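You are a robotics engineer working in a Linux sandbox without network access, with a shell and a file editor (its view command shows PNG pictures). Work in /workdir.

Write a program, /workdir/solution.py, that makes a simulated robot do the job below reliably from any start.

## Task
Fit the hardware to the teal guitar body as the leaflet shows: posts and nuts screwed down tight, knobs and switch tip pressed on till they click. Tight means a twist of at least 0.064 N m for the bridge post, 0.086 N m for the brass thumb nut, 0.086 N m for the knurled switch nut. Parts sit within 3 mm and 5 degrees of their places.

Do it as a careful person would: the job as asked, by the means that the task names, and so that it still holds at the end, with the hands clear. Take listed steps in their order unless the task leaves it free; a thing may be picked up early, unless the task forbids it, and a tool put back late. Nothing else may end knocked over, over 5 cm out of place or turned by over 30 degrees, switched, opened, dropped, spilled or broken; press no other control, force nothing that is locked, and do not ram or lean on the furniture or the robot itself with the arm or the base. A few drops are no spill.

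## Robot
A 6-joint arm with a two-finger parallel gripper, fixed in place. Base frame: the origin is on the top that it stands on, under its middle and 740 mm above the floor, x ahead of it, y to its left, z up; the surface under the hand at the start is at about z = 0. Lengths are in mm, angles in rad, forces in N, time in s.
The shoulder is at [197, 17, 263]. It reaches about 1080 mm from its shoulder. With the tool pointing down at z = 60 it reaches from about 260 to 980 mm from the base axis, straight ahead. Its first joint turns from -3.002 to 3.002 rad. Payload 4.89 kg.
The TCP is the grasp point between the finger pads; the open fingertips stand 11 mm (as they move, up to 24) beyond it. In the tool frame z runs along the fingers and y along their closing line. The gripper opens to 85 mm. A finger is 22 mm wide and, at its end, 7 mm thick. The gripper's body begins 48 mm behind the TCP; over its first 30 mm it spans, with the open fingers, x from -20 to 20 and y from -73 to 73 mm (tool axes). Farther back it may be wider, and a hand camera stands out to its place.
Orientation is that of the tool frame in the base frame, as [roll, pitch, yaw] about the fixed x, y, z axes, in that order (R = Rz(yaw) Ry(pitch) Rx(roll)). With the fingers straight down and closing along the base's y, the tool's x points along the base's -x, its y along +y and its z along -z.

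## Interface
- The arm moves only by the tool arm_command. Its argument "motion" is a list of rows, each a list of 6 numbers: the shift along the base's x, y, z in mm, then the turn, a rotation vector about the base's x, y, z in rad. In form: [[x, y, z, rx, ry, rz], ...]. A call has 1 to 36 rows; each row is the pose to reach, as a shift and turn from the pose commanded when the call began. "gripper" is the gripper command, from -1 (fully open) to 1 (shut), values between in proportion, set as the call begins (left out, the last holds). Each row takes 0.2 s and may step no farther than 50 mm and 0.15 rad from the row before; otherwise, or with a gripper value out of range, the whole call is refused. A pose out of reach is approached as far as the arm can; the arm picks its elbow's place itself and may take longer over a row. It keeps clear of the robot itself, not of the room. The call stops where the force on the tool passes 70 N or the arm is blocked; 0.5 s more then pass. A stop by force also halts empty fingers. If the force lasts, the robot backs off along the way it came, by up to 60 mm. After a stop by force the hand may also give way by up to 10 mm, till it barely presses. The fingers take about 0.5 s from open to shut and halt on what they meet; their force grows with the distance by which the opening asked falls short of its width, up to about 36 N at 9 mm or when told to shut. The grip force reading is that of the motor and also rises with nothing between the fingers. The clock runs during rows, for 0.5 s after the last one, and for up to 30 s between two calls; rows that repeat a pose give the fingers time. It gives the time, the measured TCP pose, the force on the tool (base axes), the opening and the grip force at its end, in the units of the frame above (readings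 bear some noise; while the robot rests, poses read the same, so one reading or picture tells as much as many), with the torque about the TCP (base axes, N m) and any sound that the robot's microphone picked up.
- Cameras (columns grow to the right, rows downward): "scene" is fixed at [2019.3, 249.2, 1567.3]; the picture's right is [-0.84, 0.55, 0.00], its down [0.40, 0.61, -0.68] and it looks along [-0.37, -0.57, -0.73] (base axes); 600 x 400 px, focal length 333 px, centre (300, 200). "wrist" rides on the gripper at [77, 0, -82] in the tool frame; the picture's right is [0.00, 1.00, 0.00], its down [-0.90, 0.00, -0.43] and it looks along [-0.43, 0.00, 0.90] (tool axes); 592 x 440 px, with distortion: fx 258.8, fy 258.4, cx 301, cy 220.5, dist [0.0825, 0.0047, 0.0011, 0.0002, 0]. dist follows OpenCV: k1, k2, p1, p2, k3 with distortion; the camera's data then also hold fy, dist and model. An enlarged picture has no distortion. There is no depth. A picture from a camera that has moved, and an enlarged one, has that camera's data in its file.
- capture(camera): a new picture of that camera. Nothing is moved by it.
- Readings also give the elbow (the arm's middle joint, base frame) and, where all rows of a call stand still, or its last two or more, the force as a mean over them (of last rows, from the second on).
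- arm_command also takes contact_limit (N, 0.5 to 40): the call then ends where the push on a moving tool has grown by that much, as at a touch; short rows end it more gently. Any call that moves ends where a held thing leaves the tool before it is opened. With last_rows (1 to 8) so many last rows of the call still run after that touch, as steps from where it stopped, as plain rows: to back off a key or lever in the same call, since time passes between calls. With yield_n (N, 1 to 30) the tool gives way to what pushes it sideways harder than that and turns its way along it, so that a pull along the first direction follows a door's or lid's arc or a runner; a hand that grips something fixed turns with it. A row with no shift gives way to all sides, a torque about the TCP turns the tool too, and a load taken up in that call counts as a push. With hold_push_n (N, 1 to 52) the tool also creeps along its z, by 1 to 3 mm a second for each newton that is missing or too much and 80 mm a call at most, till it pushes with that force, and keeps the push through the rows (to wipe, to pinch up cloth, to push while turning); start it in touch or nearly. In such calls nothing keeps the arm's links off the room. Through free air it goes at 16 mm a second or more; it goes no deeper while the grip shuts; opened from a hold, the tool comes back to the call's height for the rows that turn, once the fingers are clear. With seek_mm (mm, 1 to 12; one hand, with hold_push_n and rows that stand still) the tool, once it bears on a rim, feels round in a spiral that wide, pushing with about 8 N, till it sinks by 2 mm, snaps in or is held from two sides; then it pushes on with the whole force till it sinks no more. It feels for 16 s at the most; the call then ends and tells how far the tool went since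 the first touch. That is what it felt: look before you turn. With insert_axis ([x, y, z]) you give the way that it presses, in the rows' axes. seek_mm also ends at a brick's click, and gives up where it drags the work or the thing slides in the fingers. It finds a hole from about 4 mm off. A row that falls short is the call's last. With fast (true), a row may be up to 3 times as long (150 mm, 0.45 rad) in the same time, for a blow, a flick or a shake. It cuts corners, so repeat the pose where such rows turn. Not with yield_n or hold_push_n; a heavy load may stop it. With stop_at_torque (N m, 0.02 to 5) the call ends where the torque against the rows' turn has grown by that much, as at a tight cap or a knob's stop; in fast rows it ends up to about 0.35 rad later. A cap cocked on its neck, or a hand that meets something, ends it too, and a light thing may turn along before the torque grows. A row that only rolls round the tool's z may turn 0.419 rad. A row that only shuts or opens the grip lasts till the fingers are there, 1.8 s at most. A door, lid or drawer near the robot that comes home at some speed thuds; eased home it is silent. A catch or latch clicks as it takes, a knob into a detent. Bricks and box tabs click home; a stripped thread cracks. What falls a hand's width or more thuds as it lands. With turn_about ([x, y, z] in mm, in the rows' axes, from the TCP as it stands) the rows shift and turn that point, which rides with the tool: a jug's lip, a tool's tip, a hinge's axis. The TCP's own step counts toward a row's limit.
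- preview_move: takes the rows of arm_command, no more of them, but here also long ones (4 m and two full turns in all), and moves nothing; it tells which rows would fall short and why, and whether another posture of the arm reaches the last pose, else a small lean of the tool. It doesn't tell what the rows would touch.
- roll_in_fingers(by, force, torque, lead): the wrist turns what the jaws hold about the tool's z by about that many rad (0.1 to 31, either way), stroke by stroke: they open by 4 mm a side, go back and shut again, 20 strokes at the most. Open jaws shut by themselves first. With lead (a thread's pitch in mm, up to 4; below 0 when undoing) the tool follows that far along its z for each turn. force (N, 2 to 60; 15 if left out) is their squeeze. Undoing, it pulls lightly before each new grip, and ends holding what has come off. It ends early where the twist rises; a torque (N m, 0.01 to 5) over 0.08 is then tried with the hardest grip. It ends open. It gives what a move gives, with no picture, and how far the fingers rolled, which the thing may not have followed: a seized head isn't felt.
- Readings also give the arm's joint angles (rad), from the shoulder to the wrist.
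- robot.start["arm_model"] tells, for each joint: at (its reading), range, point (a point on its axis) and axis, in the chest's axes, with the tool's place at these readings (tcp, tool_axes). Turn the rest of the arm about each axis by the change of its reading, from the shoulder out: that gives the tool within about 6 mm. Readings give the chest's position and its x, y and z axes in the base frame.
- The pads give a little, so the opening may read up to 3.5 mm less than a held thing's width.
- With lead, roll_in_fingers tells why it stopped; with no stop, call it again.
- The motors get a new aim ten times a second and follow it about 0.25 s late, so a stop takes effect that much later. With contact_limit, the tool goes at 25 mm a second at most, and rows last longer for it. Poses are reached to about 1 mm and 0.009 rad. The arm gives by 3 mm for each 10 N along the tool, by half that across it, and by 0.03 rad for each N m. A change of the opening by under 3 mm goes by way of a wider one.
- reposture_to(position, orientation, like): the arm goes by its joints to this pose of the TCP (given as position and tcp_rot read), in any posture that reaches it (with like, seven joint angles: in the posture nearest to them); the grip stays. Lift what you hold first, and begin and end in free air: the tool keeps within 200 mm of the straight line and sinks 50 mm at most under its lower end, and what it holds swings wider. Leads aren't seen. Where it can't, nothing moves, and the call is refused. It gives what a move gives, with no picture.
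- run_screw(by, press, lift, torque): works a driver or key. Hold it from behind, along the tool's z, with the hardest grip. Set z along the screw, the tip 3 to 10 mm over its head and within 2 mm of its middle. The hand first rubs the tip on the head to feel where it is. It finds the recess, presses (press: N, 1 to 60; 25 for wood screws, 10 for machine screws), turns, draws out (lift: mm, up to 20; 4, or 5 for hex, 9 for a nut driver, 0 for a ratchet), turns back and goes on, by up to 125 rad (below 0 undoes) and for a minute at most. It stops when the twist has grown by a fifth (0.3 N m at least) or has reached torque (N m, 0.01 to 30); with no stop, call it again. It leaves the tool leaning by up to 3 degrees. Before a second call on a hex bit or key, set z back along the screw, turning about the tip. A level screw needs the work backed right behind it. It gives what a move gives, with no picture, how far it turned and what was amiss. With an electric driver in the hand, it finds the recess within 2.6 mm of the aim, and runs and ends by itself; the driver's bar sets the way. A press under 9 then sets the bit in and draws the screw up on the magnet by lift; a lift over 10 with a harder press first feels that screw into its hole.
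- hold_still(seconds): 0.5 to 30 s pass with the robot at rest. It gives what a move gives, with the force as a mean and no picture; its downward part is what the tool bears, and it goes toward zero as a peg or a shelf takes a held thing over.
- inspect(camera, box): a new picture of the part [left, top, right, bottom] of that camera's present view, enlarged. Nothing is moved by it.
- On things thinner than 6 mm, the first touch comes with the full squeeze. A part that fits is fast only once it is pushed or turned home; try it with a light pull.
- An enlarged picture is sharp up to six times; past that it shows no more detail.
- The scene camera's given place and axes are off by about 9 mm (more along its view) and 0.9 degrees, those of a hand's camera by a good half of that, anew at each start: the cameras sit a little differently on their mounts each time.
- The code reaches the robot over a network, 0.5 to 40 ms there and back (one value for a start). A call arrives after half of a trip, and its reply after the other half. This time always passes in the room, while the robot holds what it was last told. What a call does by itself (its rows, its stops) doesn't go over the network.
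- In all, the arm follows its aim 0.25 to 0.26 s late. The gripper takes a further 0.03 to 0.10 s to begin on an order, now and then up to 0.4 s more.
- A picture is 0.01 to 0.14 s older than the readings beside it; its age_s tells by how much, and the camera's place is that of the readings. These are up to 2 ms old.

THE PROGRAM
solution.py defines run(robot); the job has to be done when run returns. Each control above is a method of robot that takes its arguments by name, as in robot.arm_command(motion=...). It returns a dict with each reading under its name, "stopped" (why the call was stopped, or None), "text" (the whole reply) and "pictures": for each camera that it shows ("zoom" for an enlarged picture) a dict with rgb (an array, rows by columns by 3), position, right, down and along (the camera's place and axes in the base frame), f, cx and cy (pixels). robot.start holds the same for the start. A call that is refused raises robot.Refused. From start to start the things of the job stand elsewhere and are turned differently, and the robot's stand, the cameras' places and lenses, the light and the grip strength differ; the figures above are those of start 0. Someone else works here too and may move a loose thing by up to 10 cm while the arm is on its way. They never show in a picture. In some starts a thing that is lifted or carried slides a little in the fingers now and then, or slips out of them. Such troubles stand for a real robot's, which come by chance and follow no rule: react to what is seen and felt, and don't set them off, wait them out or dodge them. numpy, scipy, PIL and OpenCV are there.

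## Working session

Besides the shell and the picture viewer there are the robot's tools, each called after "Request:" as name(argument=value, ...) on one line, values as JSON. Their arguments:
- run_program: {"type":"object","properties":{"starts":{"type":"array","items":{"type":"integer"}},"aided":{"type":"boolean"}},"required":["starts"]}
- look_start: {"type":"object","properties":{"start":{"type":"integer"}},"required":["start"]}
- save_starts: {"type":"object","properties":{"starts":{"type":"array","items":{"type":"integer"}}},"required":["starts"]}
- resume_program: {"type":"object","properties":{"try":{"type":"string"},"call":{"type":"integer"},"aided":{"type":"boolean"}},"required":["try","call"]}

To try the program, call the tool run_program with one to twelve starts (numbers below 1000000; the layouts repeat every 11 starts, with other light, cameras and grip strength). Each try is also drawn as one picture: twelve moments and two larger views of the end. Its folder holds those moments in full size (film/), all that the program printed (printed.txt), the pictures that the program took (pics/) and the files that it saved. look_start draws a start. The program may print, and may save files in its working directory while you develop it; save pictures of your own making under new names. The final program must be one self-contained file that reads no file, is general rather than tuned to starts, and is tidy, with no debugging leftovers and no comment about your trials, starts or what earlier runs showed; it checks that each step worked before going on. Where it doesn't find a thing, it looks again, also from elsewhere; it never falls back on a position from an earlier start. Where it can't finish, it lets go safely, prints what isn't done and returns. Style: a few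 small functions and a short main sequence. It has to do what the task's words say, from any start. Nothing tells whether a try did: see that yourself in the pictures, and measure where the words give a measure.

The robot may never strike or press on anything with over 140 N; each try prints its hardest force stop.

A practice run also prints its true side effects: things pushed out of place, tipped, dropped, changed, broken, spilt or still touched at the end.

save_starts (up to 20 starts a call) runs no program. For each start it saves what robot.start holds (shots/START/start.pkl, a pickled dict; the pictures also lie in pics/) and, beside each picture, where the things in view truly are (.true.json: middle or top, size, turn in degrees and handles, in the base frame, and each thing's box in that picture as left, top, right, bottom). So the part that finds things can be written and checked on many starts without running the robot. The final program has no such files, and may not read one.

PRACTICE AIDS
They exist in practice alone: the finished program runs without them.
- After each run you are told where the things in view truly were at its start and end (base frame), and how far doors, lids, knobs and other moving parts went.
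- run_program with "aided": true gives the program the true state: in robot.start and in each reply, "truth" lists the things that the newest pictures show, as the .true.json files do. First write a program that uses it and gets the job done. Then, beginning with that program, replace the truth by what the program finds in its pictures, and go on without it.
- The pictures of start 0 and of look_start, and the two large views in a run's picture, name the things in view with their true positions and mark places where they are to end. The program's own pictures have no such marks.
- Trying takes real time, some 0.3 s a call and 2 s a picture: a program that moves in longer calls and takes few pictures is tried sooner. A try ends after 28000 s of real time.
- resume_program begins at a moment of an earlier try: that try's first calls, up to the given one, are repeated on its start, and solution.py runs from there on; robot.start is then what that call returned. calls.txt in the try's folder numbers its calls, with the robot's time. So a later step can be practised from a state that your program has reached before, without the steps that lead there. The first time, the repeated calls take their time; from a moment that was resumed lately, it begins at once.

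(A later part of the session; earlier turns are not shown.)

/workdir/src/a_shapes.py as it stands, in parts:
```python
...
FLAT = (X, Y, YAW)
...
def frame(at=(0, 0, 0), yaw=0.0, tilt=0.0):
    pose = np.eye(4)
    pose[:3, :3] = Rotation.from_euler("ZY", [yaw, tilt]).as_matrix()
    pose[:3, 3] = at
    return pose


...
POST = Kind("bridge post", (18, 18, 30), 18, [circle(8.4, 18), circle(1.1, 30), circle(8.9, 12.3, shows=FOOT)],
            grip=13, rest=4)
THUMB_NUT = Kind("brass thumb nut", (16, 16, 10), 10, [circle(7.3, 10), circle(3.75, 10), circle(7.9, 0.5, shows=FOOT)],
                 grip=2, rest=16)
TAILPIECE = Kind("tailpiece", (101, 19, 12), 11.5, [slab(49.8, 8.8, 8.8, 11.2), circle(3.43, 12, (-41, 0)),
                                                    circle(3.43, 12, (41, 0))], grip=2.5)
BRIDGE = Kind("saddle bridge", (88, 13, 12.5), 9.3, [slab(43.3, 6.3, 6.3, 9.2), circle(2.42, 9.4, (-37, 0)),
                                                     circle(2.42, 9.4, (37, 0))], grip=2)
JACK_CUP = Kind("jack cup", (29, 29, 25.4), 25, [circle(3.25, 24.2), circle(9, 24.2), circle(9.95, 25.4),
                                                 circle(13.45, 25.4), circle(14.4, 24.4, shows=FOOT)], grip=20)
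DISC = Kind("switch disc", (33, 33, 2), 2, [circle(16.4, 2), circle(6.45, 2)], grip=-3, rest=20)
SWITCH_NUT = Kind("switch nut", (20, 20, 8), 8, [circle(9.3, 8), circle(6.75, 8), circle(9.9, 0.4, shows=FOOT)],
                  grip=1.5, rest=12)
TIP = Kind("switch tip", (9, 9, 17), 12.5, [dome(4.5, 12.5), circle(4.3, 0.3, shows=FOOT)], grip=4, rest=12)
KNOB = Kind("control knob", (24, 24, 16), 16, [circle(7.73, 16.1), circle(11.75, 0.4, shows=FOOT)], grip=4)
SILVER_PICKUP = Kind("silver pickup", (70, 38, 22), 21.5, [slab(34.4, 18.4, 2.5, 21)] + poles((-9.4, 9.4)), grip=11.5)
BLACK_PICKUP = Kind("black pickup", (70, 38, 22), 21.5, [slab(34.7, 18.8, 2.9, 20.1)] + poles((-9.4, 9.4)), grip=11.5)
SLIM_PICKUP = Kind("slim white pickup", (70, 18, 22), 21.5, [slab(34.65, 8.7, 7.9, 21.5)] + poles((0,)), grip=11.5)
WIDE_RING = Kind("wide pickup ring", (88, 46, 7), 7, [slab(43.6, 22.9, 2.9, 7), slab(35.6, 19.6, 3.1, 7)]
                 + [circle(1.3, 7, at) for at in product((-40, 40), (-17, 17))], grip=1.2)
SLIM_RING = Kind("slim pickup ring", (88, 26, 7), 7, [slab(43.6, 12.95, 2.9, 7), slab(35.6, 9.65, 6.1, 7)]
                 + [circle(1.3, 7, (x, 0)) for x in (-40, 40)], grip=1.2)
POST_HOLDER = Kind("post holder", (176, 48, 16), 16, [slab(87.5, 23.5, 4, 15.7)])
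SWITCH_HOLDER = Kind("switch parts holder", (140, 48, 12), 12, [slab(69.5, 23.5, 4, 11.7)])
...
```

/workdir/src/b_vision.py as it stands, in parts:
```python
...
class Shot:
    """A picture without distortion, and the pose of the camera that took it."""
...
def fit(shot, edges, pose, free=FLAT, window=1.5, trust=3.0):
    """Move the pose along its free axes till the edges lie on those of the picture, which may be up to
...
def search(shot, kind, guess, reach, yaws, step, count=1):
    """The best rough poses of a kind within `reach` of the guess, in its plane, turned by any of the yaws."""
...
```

```bash
cd /workdir && cat src/c_arm.py src/d_body.py e1.py hook.py; cat mont.py; cat meas.py | head -80
```

```text
# ---------------------------------------------------------------- moving

TOOL = np.diag([-1.0, 1.0, -1.0, 1.0])      # the tool's axes in the hand's frame
STILL = [0.0] * 6


class Arm:
    """The robot in terms of hand poses."""

    def __init__(self, robot):
        self.robot = robot
        self.note(robot.start)
        self.lens = robot.start["pictures"]["wrist"]
        camera = frame(self.lens["position"])
        camera[:3, :3] = Rotation.from_matrix(np.c_[self.lens["right"], self.lens["down"], self.lens["along"]]).as_matrix()
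        self.mount = inv(self.pose) @ camera
        self.axis = np.array(robot.start["arm_model"]["point"][0][:2]) + robot.start["chest position"][:2]

    def note(self, reply):
        self.reply = reply
        self.pose = frame(reply["position"])
        self.pose[:3, :3] = Rotation.from_euler("xyz", reply["tcp_rot"]).as_matrix() @ TOOL[:3, :3]
        self.width = reply["grip_width"]
        self.force = np.array(reply.get("mean force", reply["ft_force"]))
        return reply

    def bearing(self, point):
        return np.arctan2(point[1] - self.axis[1], point[0] - self.axis[0])

    def polar(self, pose):
        """Bearing, radius, height, yaw from the bearing (within the last joint's range) and tilt."""
        bearing = self.bearing(pose[:3, 3])
        radius = norm(pose[:2, 3] - self.axis)
        return np.array([bearing, radius, pose[2, 3], wrap(yaw_of(pose) - bearing + 0.3) - 0.3, tilt_of(pose)])

    def path(self, poses, step=40.0):
        """Poses in short steps through the given ones, swinging round the robot's axis."""
        between, last = [], self.pose
        for pose in poses:
            start, change = self.polar(last), self.polar(pose) - self.polar(last)
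            way = np.hypot(change[0] * max(start[1], start[1] + change[1]), norm(change[1:3]))
            count = int(max(way / step, np.hypot(change[0] + change[3], change[4]) / 0.12)) + 1
            for share in np.arange(1, count) / count:
                bearing, radius, z, yaw, tilt = start + share * change
                at = self.axis + radius * np.array([np.cos(bearing), np.sin(bearing)])
                between.append(frame((*at, z), bearing + yaw, tilt))
            between.append(pose)
            last = pose
        return between

    def rows(self, poses):
        turns = [Rotation.from_matrix(pose[:3, :3] @ self.pose[:3, :3].T).as_rotvec() for pose in poses]
        return [[*map(float, pose[:3, 3] - self.pose[:3, 3]), *map(float, turn)] for pose, turn in zip(poses, turns)]

    def reaches(self, poses):
        steps = self.path(poses)
        stride = len(steps) // 30 + 1
        chosen = [pose for k, pose in enumerate(steps) if k % stride == 0 or any(pose is goal for goal in poses)]
        try:
            return "short" not in self.robot.preview_move(motion=self.rows(chosen))["text"]
        except self.robot.Refused:
            return False

    def move(self, *poses, step=40.0):
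        """Go through free air and come to rest."""
        steps = self.path(poses, step)
        while steps:
            rows, steps = self.rows(steps[:22]), steps[22:]
            reply = self.note(self.robot.arm_command(motion=rows + rows[-1:] * 3))
            if reply["stopped"] or "out of reach" in reply["text"]:
                raise Trouble(f"a move ended early ({reply['stopped'] or 'out of reach'})")

    def route(self, goal, height):
        """The way to a pose by way of the given height."""
        height = max(height, min(self.pose[2, 3], goal[2, 3]))
        return [raised(pose, height - pose[2, 3]) for pose in (self.pose, goal) if pose[2, 3] < height - 2] + [goal]

    def shoot(self, point, span):
        """An enlarged picture, `span` mm wide, about a point."""
        camera, lens = self.pose @ self.mount, self.lens
        seen = carry(inv(camera), point)
        ray = seen[:2] / seen[2]
        middle = np.array([lens["cx"], lens["cy"]]) + lens["f"] * ray * (1 + lens.get("dist", [0])[0] * ray @ ray)
        size = np.array(lens["rgb"].shape[1::-1], float)
        half = size / 2 * np.clip(span * lens["f"] / seen[2] / size[0], 1 / 6, 0.98)
        middle = np.clip(middle, half, size - half)
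        box = [*map(float, middle - half), *map(float, middle + half)]
        return Shot(self.robot.inspect(camera="wrist", box=box)["pictures"]["zoom"], camera)

    def look(self, point, distance, span, turn=0.0, tilts=(0.2, 0.5, -0.1, 0.8, -0.35)):
        """A picture of a point from as nearly above as the arm allows; None where it is out of reach."""
        for tilt in tilts:
            pose = frame(point, self.bearing(point) + turn, tilt) @ frame(distance * np.array([-0.2, 0, 0.98]))
            pose = pose @ frame(-self.mount[:3, 3])
            way = self.route(pose, 140)
            if self.reaches(way):
                self.move(*way)
                return self.shoot(point, span)
        return None


# ---------------------------------------------------------------- the body and the camera's mount

def find_body(arm):
    """The rough pose of the body, from high views all round the robot."""
    arm.move(raised(arm.pose, 420 - arm.pose[2, 3]))
    start = arm.bearing(arm.pose[:3, 3])
    for bearing in sorted(np.radians([-55, 25, -15, -100, 70, -140, 115]), key=lambda b: abs(b - start)):
        spot = np.r_[arm.axis + 500 * np.array([np.cos(bearing), np.sin(bearing)]), TOP]
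        shot = arm.look(spot, 480, 2000)
        if shot is None:
            continue
        for pose, score in search(shot, BODY, frame((*spot[:2], 0)), 330, np.radians(np.arange(0, 360, 2)), 4.0, 2):
            red, green, blue = colour(shot, pose, np.c_[0.7 * OUTLINE, np.full(len(OUTLINE), TOP)])
            if score > 0.3 and min(green, blue) > 1.15 * red:
                return pose
    raise Trouble("the guitar body was not found")


def sight_body(shot, guess, edges):
    """The pose at which the body shows in a picture, though the camera's place may be well off."""
    turns = np.radians(np.arange(-4, 4.1, 1))
    rough = [search(shot, BODY, raised(guess, dz), 25, turns, 1.2)[0] for dz in (-12, -8, -4, 0, 4, 8, 12)]
    pose, _ = fit(shot, BODY.edges, max(rough, key=lambda found: found[1])[0], range(6), 3.0, 10.0)
    return fit(shot, edges, pose, range(6), 2.0, 10.0)


def calibrate(arm, body):
    """Find where the camera truly sits on the hand, from views of the body's marks at several turns and
    tilts of the hand. Returns the body's pose."""
    edges, views = np.vstack(list(MARKS.values())), []
    for turn, tilt in ((0, 0.2), (0, 0.8), (1.5, 0.7), (2.3, 0.0), (-1.5, 0.7), (-1.5, -0.15), (-2.9, 0.5), (0, -0.15)):
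        shot = arm.look(carry(body, (15, -25, TOP)), 215, 270, turn, (tilt,))
        if shot is None:
            continue
        pose, share = sight_body(shot, body, edges)
        if share > 0.55:
            points = edges[shot.covers(shot.pixels(carry(pose, edges[:, :3]))), :3][::10]
            views.append((shot, arm.pose, points, shot.pixels(carry(pose, points))))
            body = frame(pose[:3, 3], yaw_of(pose)) if len(views) == 1 else body
    if len(views) < 5:
        raise Trouble("the body's marks were not seen from enough sides")

    def unpack(change):
        return arm.mount @ nudge(change[:6]), body @ frame(change[6:9], change[9])

    def misses(change):
        mount, pose = unpack(change)
        for shot, hand, _, _ in views:
            shot.pose = hand @ mount
        return np.concatenate([shot.pixels(carry(pose, points)) - seen for shot, _, points, seen in views]).ravel()

    result = least_squares(misses, np.zeros(10), loss="soft_l1", x_scale="jac")
    if np.median(abs(result.fun)) > 1.0:
        raise Trouble("the views of the body do not agree")
    arm.mount, body = unpack(result.x)
    return body


def run(robot):
    arm=Arm(robot); m0=arm.mount
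    body=find_body(arm); print('rough',body[:3,3],np.degrees(yaw_of(body)))
    body=calibrate(arm,body); d=inv(m0)@arm.mount
    print('body',body[:3,3],np.degrees(yaw_of(body)),'mount',d[:3,3],Rotation.from_matrix(d[:3,:3]).as_rotvec(degrees=True))
    for at in [(-290,150),(-290,-50),(390,100),(390,-80)]:
        print(at,arm.look(carry(body,(*at,10)),330,360) is not None,tilt_of(arm.pose))
    _LOG[0]['body']=body
    arm.look(carry(body,(50,150,10)),480,2000,0.9 if body[1,3]<0 else 1.2,(0.7,0.5))


# ======== development hooks
import pickle as _pk, time as _tm
np.set_printoptions(precision=2,suppress=True,linewidth=200)
_LOG=[]
_shoot=Arm.shoot
def _shoot2(self,point,span):
    rob=self.robot
    class W:
        def inspect(s,**k):
            s.r=rob.inspect(**k); return s.r
    self.robot=w=W()
    try: shot=_shoot(self,point,span)
    finally: self.robot=rob
    p=dict(w.r['pictures']['zoom']); p['rgb']=cv2.imencode('.png',p['rgb'])[1]
    import sys
    f=sys._getframe(1); tag=f.f_code.co_name+'<'+f.f_back.f_code.co_name
    _LOG.append(dict(pic=p,hand=self.pose.copy(),mount=self.mount.copy(),point=np.array(point),span=span,truth=w.r.get('truth'),tag=tag,clock=self.reply['clock'],width=self.width))
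    shot.idx=len(_LOG)-1
    return shot
Arm.shoot=_shoot2
_run=run
def run(robot):
    try: _run(robot)
    finally: _pk.dump(_LOG,open('log.pkl','wb'))
import sys,numpy as np
from PIL import Image, ImageDraw
out,cols,scale=sys.argv[1],int(sys.argv[2]),float(sys.argv[3])
fs=sys.argv[4:]
ims=[Image.open(f).convert('RGB') for f in fs]
w=int(max(i.width for i in ims)*scale);h=int(max(i.height for i in ims)*scale)
M=Image.new('RGB',(w*cols,h*((len(ims)+cols-1)//cols)))
for k,(i,f) in enumerate(zip(ims,fs)):
    i=i.resize((int(i.width*scale),int(i.height*scale)),Image.LANCZOS)
    ImageDraw.Draw(i).text((2,2),f.split('/')[-1][:-4],fill=(255,255,0))
    M.paste(i,(k%cols*w,k//cols*h))
M.save(out)
import pickle,numpy as np,cv2
from scipy.spatial.transform import Rotation as Rot
from scipy.optimize import least_squares
from scipy.ndimage import map_coordinates
np.set_printoptions(precision=2,suppress=True,linewidth=200)
def rrect(cx,cy,z,a,b,r,n=72):
    t=(np.arange(n)+.5)/n*2*np.pi; N=np.c_[np.cos(t),np.sin(t)]
    P=N*r+np.sign(N)*[a-r,b-r]
    if isinstance(n,int) and n==40:
        s=np.linspace(-1,1,30)
        for sg in(-1,1):
            P=np.r_[P,np.c_[s*0+sg*a,s*(b-r)],np.c_[s[::2]*(a-r),s[::2]*0+sg*b]]; N=np.r_[N,np.tile([sg,0],(30,1)),np.tile([0,sg],(15,1))]
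    return np.c_[P+[cx,cy],np.full(len(P),z)],np.c_[N,np.zeros(len(P))]
def circ(cx,cy,z,r): return rrect(cx,cy,z,r,r,r)
def box(cx,cy,z,a,b,r): return rrect(cx,cy,z,a,b,r,40)
class V:
    def __init__(s,e):
        p=e['pic']; s.p=p; s.e=e; s.C=np.array([p['right'],p['down'],p['along']]).T; s.C=Rot.from_matrix(s.C).as_matrix()
        Rt=s.C@np.array([[0,1,0],[-0.9023,0,-0.4311],[-0.4311,0,0.9023]])
        s.t=(p['position']+np.array(e['read']['position'])+Rt@[77,0,-82])/2 if 0 else p['position']
        s.im=cv2.GaussianBlur(p['rgb'].astype('f4'),(0,0),0.8); s.h,s.w=s.im.shape[:2]
    def cam(s,m): return s.C@Rot.from_rotvec(m[3:6]*.01).as_matrix(), s.t+s.C@m[:3]
    def proj(s,X,m):
        C,t=s.cam(m); q=(X-t)@C; k=1+(m[6]*.01 if len(m)>6 else 0)
        return q[...,:2]/q[...,2:]*s.p['f']*k+[s.p['cx'],s.p['cy']]
    def search(s,P,N,m,rng):
        u=s.proj(P,m); T=np.cross([0,0,1],N); t=s.proj(P+.01*T,m)-u; t/=np.linalg.norm(t,axis=1)[:,None]; n=t[:,::-1]*[1,-1]
        k=np.arange(-rng-1,rng+1.01,.25); Q=(u[:,None]+k[:,None]*n[:,None]).astype('f4')
        prof=cv2.remap(s.im,Q[...,0],Q[...,1],cv2.INTER_CUBIC,borderMode=cv2.BORDER_REPLICATE)
        g=np.linalg.norm(prof[:,4:]-prof[:,:-4],axis=2); k=k[2:-2]
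        j=np.argmax((g*np.exp(-.5*(k/rng)**2))[:,1:-1],1)+1; i=np.arange(len(j))
        for _ in range(3):
            j=np.clip(j+(g[i,j+1]>g[i,j])*1-(g[i,j-1]>g[i,j])*1,1,len(k)-2)
        a,b,c=g[i,j-1],g[i,j],g[i,j+1]; off=k[j]+.25*np.clip(.5*(a-c)/(a-2*b+c-1e-9),-1,1)
        ok=(u[:,0]>8)&(u[:,1]>8)&(u[:,0]<s.w-8)&(u[:,1]<s.h-8)&(b>4)&(j>1)&(j<len(k)-2)
        return u+off[:,None]*n,n,ok
def fit(views,model,x0,mount=None,rngs=(6,4,2.5,2,2),free=None,draw=None):
    """model(x,view)->list of (P,N,kind); x0 dict. mount None => keys m0..m6 in x"""
    x=dict(x0); keys=free or list(x)
    M=lambda x: mount if mount is not None else np.array([x.get(f'm{i}',0) for i in range(7)])
    def pts(x,v):
        c=model(x,v); return np.vstack([a[0] for a in c]),np.vstack([a[1] for a in c]),np.concatenate([np.full(len(a[0]),a[2]) for a in c])
    for rng in rngs:
        obs=[]
        for v in views:
            P,N,K=pts(x,v); q,n,ok=v.search(P,N,M(x),rng*getattr(v,'k',1))
            e=v.t-P; e/=np.linalg.norm(e,axis=1)[:,None]
            ok&=(K==0)|(K*(e*N).sum(1)>0.08); obs.append((q,n,ok))
        def res(z):
            y=dict(x); y.update(zip(keys,z))
            return np.concatenate([((v.proj(pts(y,v)[0],M(y))-q)*n).sum(1)[ok] for v,(q,n,ok) in zip(views,obs)]+[.02*(z-[x[k] for k in keys])])
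        r=least_squares(res,[x[k] for k in keys],loss='cauchy',f_scale=max(.5,rng/5),max_nfev=12); x.update(zip(keys,r.x))
    print('median res',np.median(abs(r.fun)).round(2),len(r.fun))
    ims=[]
    if draw:
      for v in views[:draw[0]]:
        P,N,K=pts(x,v); e=v.t-P; u=v.proj(P,M(x))[(K==0)|(K*(e*N).sum(1)>0)]; c=np.clip((u.max(0)+u.min(0))/2,0,[v.w,v.h]); S=draw[1]; z=draw[2]
        im=cv2.warpAffine(v.p['rgb'][...,::-1],np.array([[z,0,S/2-z*c[0]],[0,z,S/2-z*c[1]]]),(S,S),flags=cv2.INTER_CUBIC)
        for a in ((u-c)*z+S/2)[::2]: cv2.circle(im,tuple(np.round(a).astype(int)),0,(255,0,255),2)
        ims.append(im)
    return x,ims
def pr(x): print({k:round(float(v),2) for k,v in x.items()})
def grid(ims,cols,f='v/a.png'):
    while len(ims)%cols: ims.append(ims[0]*0)
    cv2.imwrite(f,np.vstack([np.hstack(ims[i:i+cols]) for i in range(0,len(ims),cols)]))
```

View /workdir/start0/pics/000_scene.png

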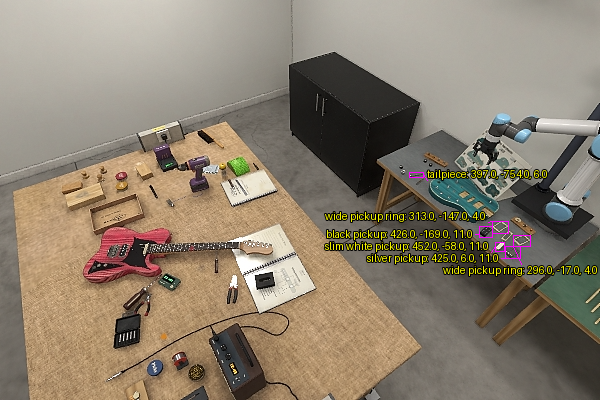

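```bash
cd /workdir && ls runs | tail -15; ls runs/012_start5; cat runs/012_start5/printed.txt; cat runs/012_start5/calls.txt; cat runs/012_start7/calls.txt; python -c "
import pickle
L=pickle.load(open('runs/012_start0/log.pkl','rb'))
print(len(L))
for e in L: print(e['tag'],e['point'],e['span'],e['clock'],None if e['truth'] is None else len(e['truth']))
import json
print(L[-2]['truth'])
"
```

```text
009_start0
009_start8
010_start0
011_start0
012_start0
012_start1
012_start10
012_start2
012_start3
012_start4
012_start5
012_start6
012_start7
012_start8
012_start9
calls.txt
film
film.png
log.pkl
pics
printed.txt
solution.py
Traceback (most recent call last):
  File "solution.py", line 485, in run
    try: _run(robot)
         ~~~~^^^^^^^
  File "solution.py", line 454, in run
    body=find_body(arm); print('rough',body[:3,3],np.degrees(yaw_of(body)))
  File "solution.py", line 402, in find_body
    shot = arm.look(spot, 480, 2000)
  File "solution.py", line 389, in look
    self.move(*way)
    ~~~~~~~~~^^^^^^
  File "solution.py", line 363, in move
    raise Trouble(f"a move ended early ({reply['stopped'] or 'out of reach'})")
<run_path>.Trouble: a move ended early (out of reach)
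1 1.6 s arm_command
2 1.6 s preview_move
3 5.1 s arm_command
1 2.0 s arm_command
2 2.0 s preview_move
3 2.0 s preview_move
4 5.8 s arm_command
11
look<find_body [ 346.98821818 -409.67602214   42.        ] 2000 5.0 16
look<calibrate [ 339.98821818 -466.67602214   42.        ] 270 10.1 16
look<calibrate [ 338.46699648 -465.16962782   40.32257131] 270 15.1 16
look<calibrate [ 338.46699648 -465.16962782   40.32257131] 270 22.0 16
look<calibrate [ 338.46699648 -465.16962782   40.32257131] 270 27.7 16
look<calibrate [ 338.46699648 -465.16962782   40.32257131] 270 35.7 16
look<run [ 160.24857327 -769.91527774   10.05644568] 360 41.9 16
look<run [ 360.24856534 -769.97160874   10.05644568] 360 44.5 16
look<run [210.44009667 -89.92938746  10.05644568] 360 49.7 16
look<run [390.44008953 -89.98008536  10.05644568] 360 51.9 16
look<run [ 160.34433596 -429.91529123   10.05644568] 2000 56.0 16
[{'name': 'black pickup', 'centre': [426.0, -169.0, 11.0], 'size': [38.0, 70.0, 22.0], 'yaw': 95.0, 'tilt': 0, 'foot_top_z': [0.0, 22.0]}, {'name': 'wide pickup ring', 'centre': [313.0, -147.0, 4.0], 'size': [46.0, 88.0, 7.0], 'yaw': 88.0, 'tilt': 0, 'foot_top_z': [0.0, 7.0]}, {'name': 'slim white pickup', 'centre': [452.0, -58.0, 11.0], 'size': [18.0, 70.0, 22.0], 'yaw': 97.0, 'tilt': 0, 'foot_top_z': [0.0, 22.0]}, {'name': 'slim pickup ring', 'centre': [341.0, -82.0, 4.0], 'size': [26.0, 88.0, 7.0], 'yaw': 97.0, 'tilt': 0, 'foot_top_z': [0.0, 7.0]}, {'name': 'silver pickup', 'centre': [425.0, 6.0, 11.0], 'size': [38.0, 70.0, 22.0], 'yaw': 87.0, 'tilt': 0, 'foot_top_z': [0.0, 22.0]}, {'name': 'wide pickup ring', 'centre': [296.0, -17.0, 4.0], 'size': [46.0, 88.0, 7.0], 'yaw': 82.0, 'tilt': 0, 'foot_top_z': [0.0, 7.0]}, {'name': 'saddle bridge', 'centre': [423.0, -689.0, 6.0], 'size': [13.0, 88.0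, 12.0], 'yaw': 98.0, 'tilt': 0, 'foot_top_z': [0.0, 13.0]}, {'name': 'tailpiece', 'centre': [397.0, -754.0, 6.0], 'size': [19.0, 101.0, 12.0], 'yaw': 71.0, 'tilt': 0, 'foot_top_z': [0.0, 12.0]}, {'name': 'jack cup', 'centre': [465.0, -813.0, 13.0], 'size': [29.0, 29.0, 25.0], 'yaw': 116.0, 'tilt': 0, 'foot_top_z': [0.0, 25.0]}, {'name': 'switch disc', 'centre': [190.0, -116.0, 21.0], 'size': [33.0, 33.0, 2.0], 'yaw': 86.0, 'tilt': 0, 'foot_top_z': [20.0, 22.0]}, {'name': 'bridge post', 'centre': [154.0, -767.0, 19.0], 'size': [18.0, 18.0, 30.0], 'yaw': 99.0, 'tilt': 0, 'foot_top_z': [4.0, 34.0]}, {'name': 'bridge post', 'centre': [147.0, -726.0, 19.0], 'size': [18.0, 18.0, 30.0], 'yaw': 99.0, 'tilt': 0, 'foot_top_z': [4.0, 34.0]}, {'name': 'brass thumb nut', 'centre': [160.0, -809.0, 21.0], 'size': [16.0, 15.0, 10.0], 'yaw': 99.0, 'tilt': 0, 'foot_top_z': [16.0, 26.0]}, {'name': 'control knob', 'centre': [304.0, -681.0, 8.0], 'size': [24.0, 24.0, 16.0], 'yaw': 89.0, 'tilt': 0, 'foot_top_z': [0.0, 16.0]}, {'name': 'control knob', 'centre': [233.0, -769.0, 8.0], 'size': [24.0, 24.0, 16.0], 'yaw': 112.0, 'tilt': 0, 'foot_top_z': [0.0, 16.0]}, {'name': 'control knob', 'centre': [231.0, -822.0, 8.0], 'size': [24.0, 24.0, 16.0], 'yaw': 54.0, 'tilt': 0, 'foot_top_z': [0.0, 16.0]}]
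```

```bash
cd /workdir && cat > lg.py <<'E'
import pickle,cv2,numpy as np,glob,sys
def build():
    src=''.join(open(f).read() for f in sorted(glob.glob('/workdir/src/*.py')))
    import types
    m=types.ModuleType('sol'); sys.modules['sol']=m
    exec(compile(src,'sol','exec'),m.__dict__); return m
def load(d):
    L=pickle.load(open(f'/workdir/runs/{d}/log.pkl','rb'))
    for e in L:
        if 'pic' in e: e['pic']['rgb']=cv2.imdecode(e['pic']['rgb'],1)
    return L
def grid(ims,cols,f='v/a.png',scale=1):
    ims=[cv2.resize(i,None,fx=scale,fy=scale,interpolation=cv2.INTER_AREA) for i in ims]
    h=max(i.shape[0] for i in ims);w=max(i.shape[1] for i in ims)
    ims=[cv2.copyMakeBorder(i,0,h-i.shape[0],0,w-i.shape[1],0) for i in ims]
    while len(ims)%cols: ims.append(ims[0]*0)
    cv2.imwrite('/workdir/'+f,np.vstack([np.hstack(ims[i:i+cols]) for i in range(0,len(ims),cols)])[...,::-1])
np.set_printoptions(precision=2,suppress=True,linewidth=200)
E
python -c "
from lg import *
L=load('012_start0'); print([e['pic']['rgb'].shape for e in L])
grid([e['pic']['rgb'] for e in L[6:]]+[L[0]['pic']['rgb']],2,scale=0.9)
"
```

```text
[(444, 592, 3), (444, 592, 3), (444, 592, 3), (444, 592, 3), (444, 592, 3), (444, 592, 3), (444, 592, 3), (444, 592, 3), (444, 592, 3), (444, 592, 3), (444, 592, 3)]
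```

View /workdir/v/a.png

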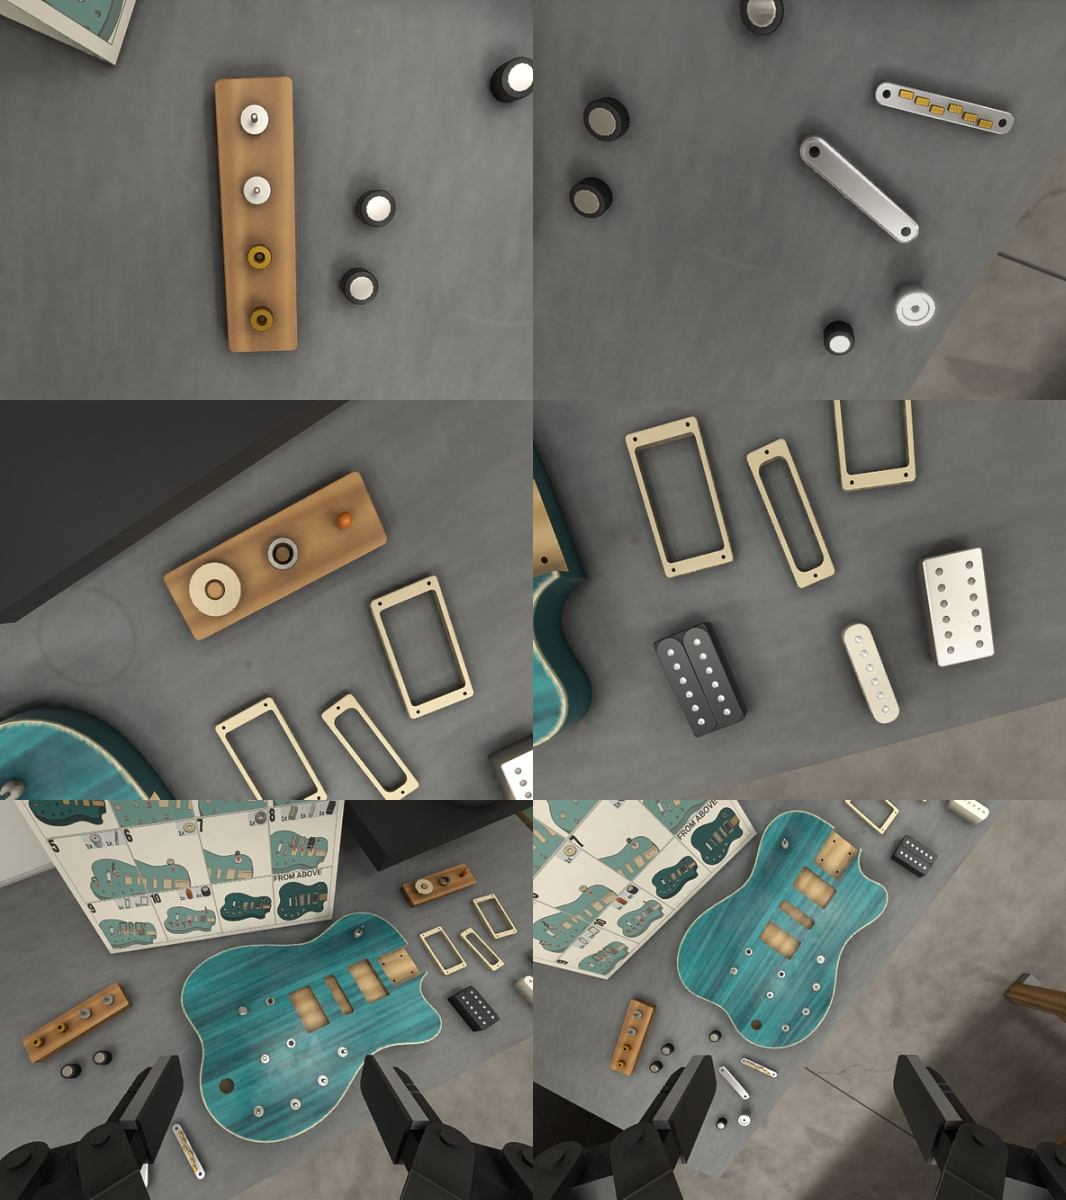

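```bash
cd /workdir && ls shots/0 shots/0/pics; cat > tr.py <<'E'
from lg import *
import json,re
# truth per layout from all logs / true.json files
T={}
for n in range(11):
    items=[]
    for f in glob.glob(f'shots/{n}/pics/*.true.json'):
        j=json.load(open(f)); items+= j if isinstance(j,list) else j.get('things',[])
    for e in pickle.load(open(f'runs/012_start{n}/log.pkl','rb')): items+=e['truth'] or []
    u={}
    for t in items:
        if 'centre' in t: u[(t['name'],tuple(t['centre']))]=t
    T[n]=list(u.values())
    print(n,len(T[n]),sorted(set(t['name'] for t in T[n])) if n==0 else '')
pickle.dump(T,open('truth.pkl','wb'))
E
python tr.py; head -c 700 shots/0/pics/*wrist.true.json
```

```text
shots/0:
pics
start.pkl

shots/0/pics:
000_scene.json
000_scene.png
000_scene.true.json
000_wrist.json
000_wrist.png
000_wrist.true.json
0 17 ['black pickup', 'brass thumb nut', 'bridge post', 'control knob', 'jack cup', 'saddle bridge', 'silver pickup', 'slim pickup ring', 'slim white pickup', 'switch disc', 'tailpiece', 'wide pickup ring']
1 24 
2 24 
3 12 
4 23 
5 16 
6 19 
7 16 
8 24 
9 17 
10 23 
{"time_s": 0.0, "things": [{"name": "black pickup", "centre": [426.0, -169.0, 11.0], "size": [38.0, 70.0, 22.0], "yaw": 95.0, "tilt": 0, "foot_top_z": [0.0, 22.0], "box": [465, 244, 509, 289]}, {"name": "wide pickup ring", "centre": [313.0, -147.0, 4.0], "size": [46.0, 88.0, 7.0], "yaw": 88.0, "tilt": 0, "foot_top_z": [0.0, 7.0], "box": [493, 167, 558, 227]}, {"name": "slim white pickup", "centre": [452.0, -58.0, 11.0], "size": [18.0, 70.0, 22.0], "yaw": 97.0, "tilt": 0, "foot_top_z": [0.0, 22.0], "box": [540, 260, 578, 304]}, {"name": "slim pickup ring", "centre": [341.0, -82.0, 4.0], "size": [26.0, 88.0, 7.0], "yaw": 97.0, "tilt": 0, "foot_top_z": [0.0, 7.0], "box":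 [546, 186, 591, 245]}, 
```

```bash
cd /workdir && cat > det.py <<'E'
from lg import *
import time
S=build(); from sol import *
kinds=[POST,THUMB_NUT,TAILPIECE,BRIDGE,JACK_CUP,DISC,SWITCH_NUT,TIP,KNOB,SILVER_PICKUP,BLACK_PICKUP,SLIM_PICKUP,WIDE_RING,SLIM_RING,POST_HOLDER,SWITCH_HOLDER]
res=[]
for n in (0,1,2,4,6,8,9,10):
    L=load(f'012_start{n}'); body=L[0]['body']; t0=time.time()
    for i,e in enumerate(L):
        if e['span']!=360: continue
        shot=Shot(e['pic'],e['hand']@e['mount'])
        for k in kinds:
            yaws=[0] if k.round else np.radians(np.arange(0,180,4))
            step=0.7 if k.round else 1.5
            for pose,sc in search(shot,k,frame((*e['point'][:2],k.rest)),220,yaws,step,5 if k.round else 3):
                p,s=fit(shot,k.edges,pose,(X,Y) if k.round else FLAT,2.0)
                res.append((n,i,k.name,p,sc,s))
    print(n,time.time()-t0)
pickle.dump(res,open('det.pkl','wb'))
E
python det.py; python -c "
from lg import *
R=pickle.load(open('det.pkl','rb'))
names=list(dict.fromkeys(r[2] for r in R))
for nm in names:
    print(nm,' '.join(f'{r[5]:.2f}/{r[4]:.2f}' for r in sorted([r for r in R if r[2]==nm],key=lambda r:-r[5])[:50 if 'knob' in nm else 28]))
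"
```

```text
0 52.27613973617554
1 52.406994104385376
2 51.292587995529175
4 59.13833022117615
6 58.43970465660095
8 58.500011920928955
9 58.352290630340576
10 61.09454417228699
bridge post 1.00/0.93 0.99/0.86 0.98/0.81 0.97/0.91 0.96/0.95 0.93/0.95 0.93/0.94 0.92/0.93 0.91/0.90 0.90/0.93 0.90/0.94 0.89/0.82 0.88/0.92 0.88/0.95 0.88/0.83 0.83/0.91 0.82/0.93 0.79/0.81 0.74/0.95 0.67/0.67 0.66/0.83 0.63/0.62 0.61/0.80 0.60/0.78 0.59/0.49 0.58/0.85 0.58/0.43 0.56/0.71
brass thumb nut 1.00/0.81 1.00/0.90 1.00/0.89 1.00/0.92 1.00/0.92 1.00/0.86 1.00/0.90 1.00/0.88 1.00/0.91 1.00/0.91 0.99/0.84 0.99/0.89 0.97/0.90 0.95/0.92 0.91/0.76 0.88/0.89 0.79/0.77 0.79/0.67 0.75/0.73 0.71/0.76 0.71/0.58 0.68/0.60 0.68/0.58 0.67/0.59 0.67/0.55 0.66/0.58 0.66/0.75 0.64/0.58
tailpiece 1.00/0.83 1.00/0.82 0.97/0.82 0.97/0.79 0.97/0.79 0.96/0.85 0.95/0.78 0.91/0.80 0.73/0.58 0.73/0.55 0.72/0.54 0.72/0.55 0.70/0.55 0.69/0.56 0.67/0.48 0.67/0.57 0.65/0.56 0.65/0.54 0.62/0.51 0.60/0.51 0.60/0.51 0.58/0.48 0.57/0.51 0.56/0.60 0.56/0.57 0.55/0.46 0.54/0.54 0.54/0.49
saddle bridge 1.00/0.71 1.00/0.80 0.99/0.73 0.99/0.73 0.97/0.76 0.88/0.75 0.84/0.72 0.78/0.73 0.78/0.57 0.75/0.54 0.75/0.57 0.74/0.58 0.72/0.50 0.71/0.55 0.71/0.55 0.70/0.56 0.70/0.48 0.69/0.55 0.68/0.44 0.67/0.52 0.67/0.60 0.66/0.56 0.65/0.62 0.65/0.53 0.64/0.49 0.64/0.59 0.64/0.53 0.63/0.61
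jack cup 0.95/0.89 0.94/0.86 0.88/0.87 0.84/0.81 0.79/0.72 0.76/0.69 0.75/0.70 0.68/0.75 0.50/0.57 0.50/0.56 0.49/0.61 0.49/0.52 0.48/0.51 0.48/0.42 0.48/0.58 0.47/0.48 0.47/0.54 0.47/0.56 0.46/0.58 0.46/0.62 0.46/0.60 0.46/0.60 0.46/0.58 0.46/0.65 0.46/0.48 0.46/0.57 0.46/0.56 0.46/0.56
switch disc 1.00/0.92 1.00/0.91 1.00/0.94 1.00/0.96 1.00/0.92 1.00/0.92 1.00/0.92 1.00/0.93 0.64/0.40 0.57/0.52 0.54/0.34 0.53/0.40 0.50/0.40 0.48/0.39 0.48/0.37 0.48/0.49 0.48/0.33 0.47/0.30 0.47/0.32 0.47/0.28 0.46/0.40 0.45/0.33 0.45/0.29 0.45/0.38 0.45/0.42 0.45/0.37 0.45/0.37 0.45/0.42
switch nut 0.98/0.85 0.95/0.88 0.93/0.91 0.93/0.92 0.92/0.92 0.88/0.89 0.85/0.87 0.70/0.80 0.63/0.71 0.62/0.64 0.61/0.66 0.61/0.73 0.60/0.59 0.60/0.67 0.60/0.62 0.59/0.61 0.58/0.63 0.58/0.78 0.58/0.52 0.57/0.67 0.57/0.66 0.57/0.69 0.56/0.70 0.56/0.64 0.55/0.63 0.55/0.45 0.55/0.74 0.55/0.59
switch tip 1.00/0.71 0.99/0.72 0.98/0.76 0.98/0.68 0.96/0.74 0.93/0.78 0.92/0.44 0.91/0.56 0.90/0.87 0.88/0.42 0.88/0.91 0.88/0.43 0.87/0.89 0.83/0.49 0.81/0.76 0.81/0.87 0.81/0.72 0.80/0.89 0.80/0.72 0.78/0.44 0.77/0.86 0.77/0.85 0.75/0.55 0.73/0.44 0.73/0.57 0.72/0.86 0.71/0.74 0.71/0.65
control knob 1.00/0.93 1.00/0.92 1.00/0.96 1.00/0.89 1.00/0.88 1.00/0.94 1.00/0.93 1.00/0.93 1.00/0.92 1.00/0.89 1.00/0.88 1.00/0.87 1.00/0.94 1.00/0.94 1.00/0.93 1.00/0.92 1.00/0.88 1.00/0.65 1.00/0.95 1.00/0.94 1.00/0.92 1.00/0.91 1.00/0.88 1.00/0.94 1.00/0.94 1.00/0.94 1.00/0.93 1.00/0.91 1.00/0.87 1.00/0.66 1.00/0.93 1.00/0.93 1.00/0.91 1.00/0.89 1.00/0.89 1.00/0.88 1.00/0.95 1.00/0.94 1.00/0.94 1.00/0.93 1.00/0.91 0.99/0.94 0.97/0.88 0.96/0.97 0.94/0.92 0.93/0.97 0.92/0.96 0.88/0.91 0.82/0.90 0.82/0.92
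silver pickup 1.00/0.59 0.99/0.58 0.98/0.30 0.97/0.54 0.97/0.57 0.96/0.56 0.94/0.57 0.94/0.59 0.94/0.50 0.93/0.61 0.93/0.59 0.92/0.53 0.89/0.49 0.89/0.45 0.87/0.52 0.86/0.48 0.84/0.54 0.48/0.16 0.44/0.38 0.44/0.19 0.43/0.30 0.41/0.26 0.41/0.34 0.40/0.36 0.40/0.27 0.40/0.14 0.40/0.21 0.39/0.23
black pickup 0.96/0.54 0.96/0.54 0.96/0.58 0.95/0.56 0.90/0.59 0.89/0.50 0.88/0.59 0.86/0.50 0.86/0.58 0.83/0.54 0.82/0.46 0.80/0.48 0.79/0.61 0.78/0.52 0.75/0.57 0.69/0.30 0.68/0.56 0.49/0.28 0.48/0.29 0.45/0.33 0.44/0.34 0.43/0.31 0.43/0.16 0.43/0.27 0.42/0.38 0.42/0.34 0.42/0.41 0.41/0.27
slim white pickup 1.00/0.54 0.98/0.56 0.96/0.57 0.95/0.54 0.93/0.55 0.92/0.53 0.91/0.56 0.86/0.43 0.86/0.48 0.86/0.46 0.83/0.48 0.82/0.48 0.80/0.46 0.80/0.51 0.78/0.48 0.76/0.48 0.74/0.56 0.71/0.46 0.70/0.49 0.63/0.37 0.62/0.40 0.55/0.44 0.53/0.42 0.53/0.45 0.53/0.42 0.52/0.41 0.51/0.44 0.51/0.43
wide pickup ring 1.00/0.78 1.00/0.58 1.00/0.73 1.00/0.69 1.00/0.55 1.00/0.72 1.00/0.60 1.00/0.75 1.00/0.78 1.00/0.73 1.00/0.61 1.00/0.76 1.00/0.55 1.00/0.75 1.00/0.51 1.00/0.77 1.00/0.53 1.00/0.74 1.00/0.56 0.99/0.74 0.99/0.77 0.94/0.73 0.91/0.62 0.90/0.72 0.86/0.42 0.71/0.54 0.54/0.52 0.54/0.49
slim pickup ring 1.00/0.77 1.00/0.80 1.00/0.77 1.00/0.72 1.00/0.80 1.00/0.80 1.00/0.79 1.00/0.80 1.00/0.70 1.00/0.64 1.00/0.80 1.00/0.83 0.99/0.80 0.98/0.56 0.90/0.65 0.87/0.65 0.80/0.47 0.70/0.47 0.68/0.51 0.67/0.49 0.66/0.47 0.65/0.50 0.65/0.48 0.64/0.48 0.63/0.49 0.62/0.53 0.62/0.53 0.60/0.46
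post holder 1.00/0.84 1.00/0.86 1.00/0.79 1.00/0.87 1.00/0.76 1.00/0.82 0.95/0.84 0.86/0.62 0.83/0.55 0.81/0.39 0.80/0.53 0.79/0.51 0.78/0.57 0.76/0.86 0.76/0.55 0.74/0.64 0.74/0.63 0.74/0.63 0.73/0.68 0.73/0.60 0.73/0.63 0.73/0.65 0.73/0.63 0.73/0.62 0.72/0.62 0.72/0.63 0.72/0.49 0.72/0.59
switch parts holder 1.00/0.84 1.00/0.86 0.99/0.82 0.91/0.83 0.89/0.83 0.88/0.44 0.88/0.44 0.87/0.78 0.82/0.52 0.81/0.83 0.71/0.45 0.68/0.50 0.68/0.50 0.67/0.45 0.67/0.54 0.66/0.48 0.65/0.51 0.63/0.57 0.63/0.50 0.62/0.49 0.62/0.84 0.61/0.49 0.59/0.46 0.59/0.50 0.57/0.51 0.57/0.73 0.56/0.73 0.55/0.44
```

```bash
cd /workdir && python -c "
from lg import *
ims=[]
for n in (1,2,4,6,8,9,10):
    L=load(f'012_start{n}'); ims+=[e['pic']['rgb'] for e in L if e['span']==360]
grid(ims,4,scale=0.55)
"
```

```text
(no output)
```

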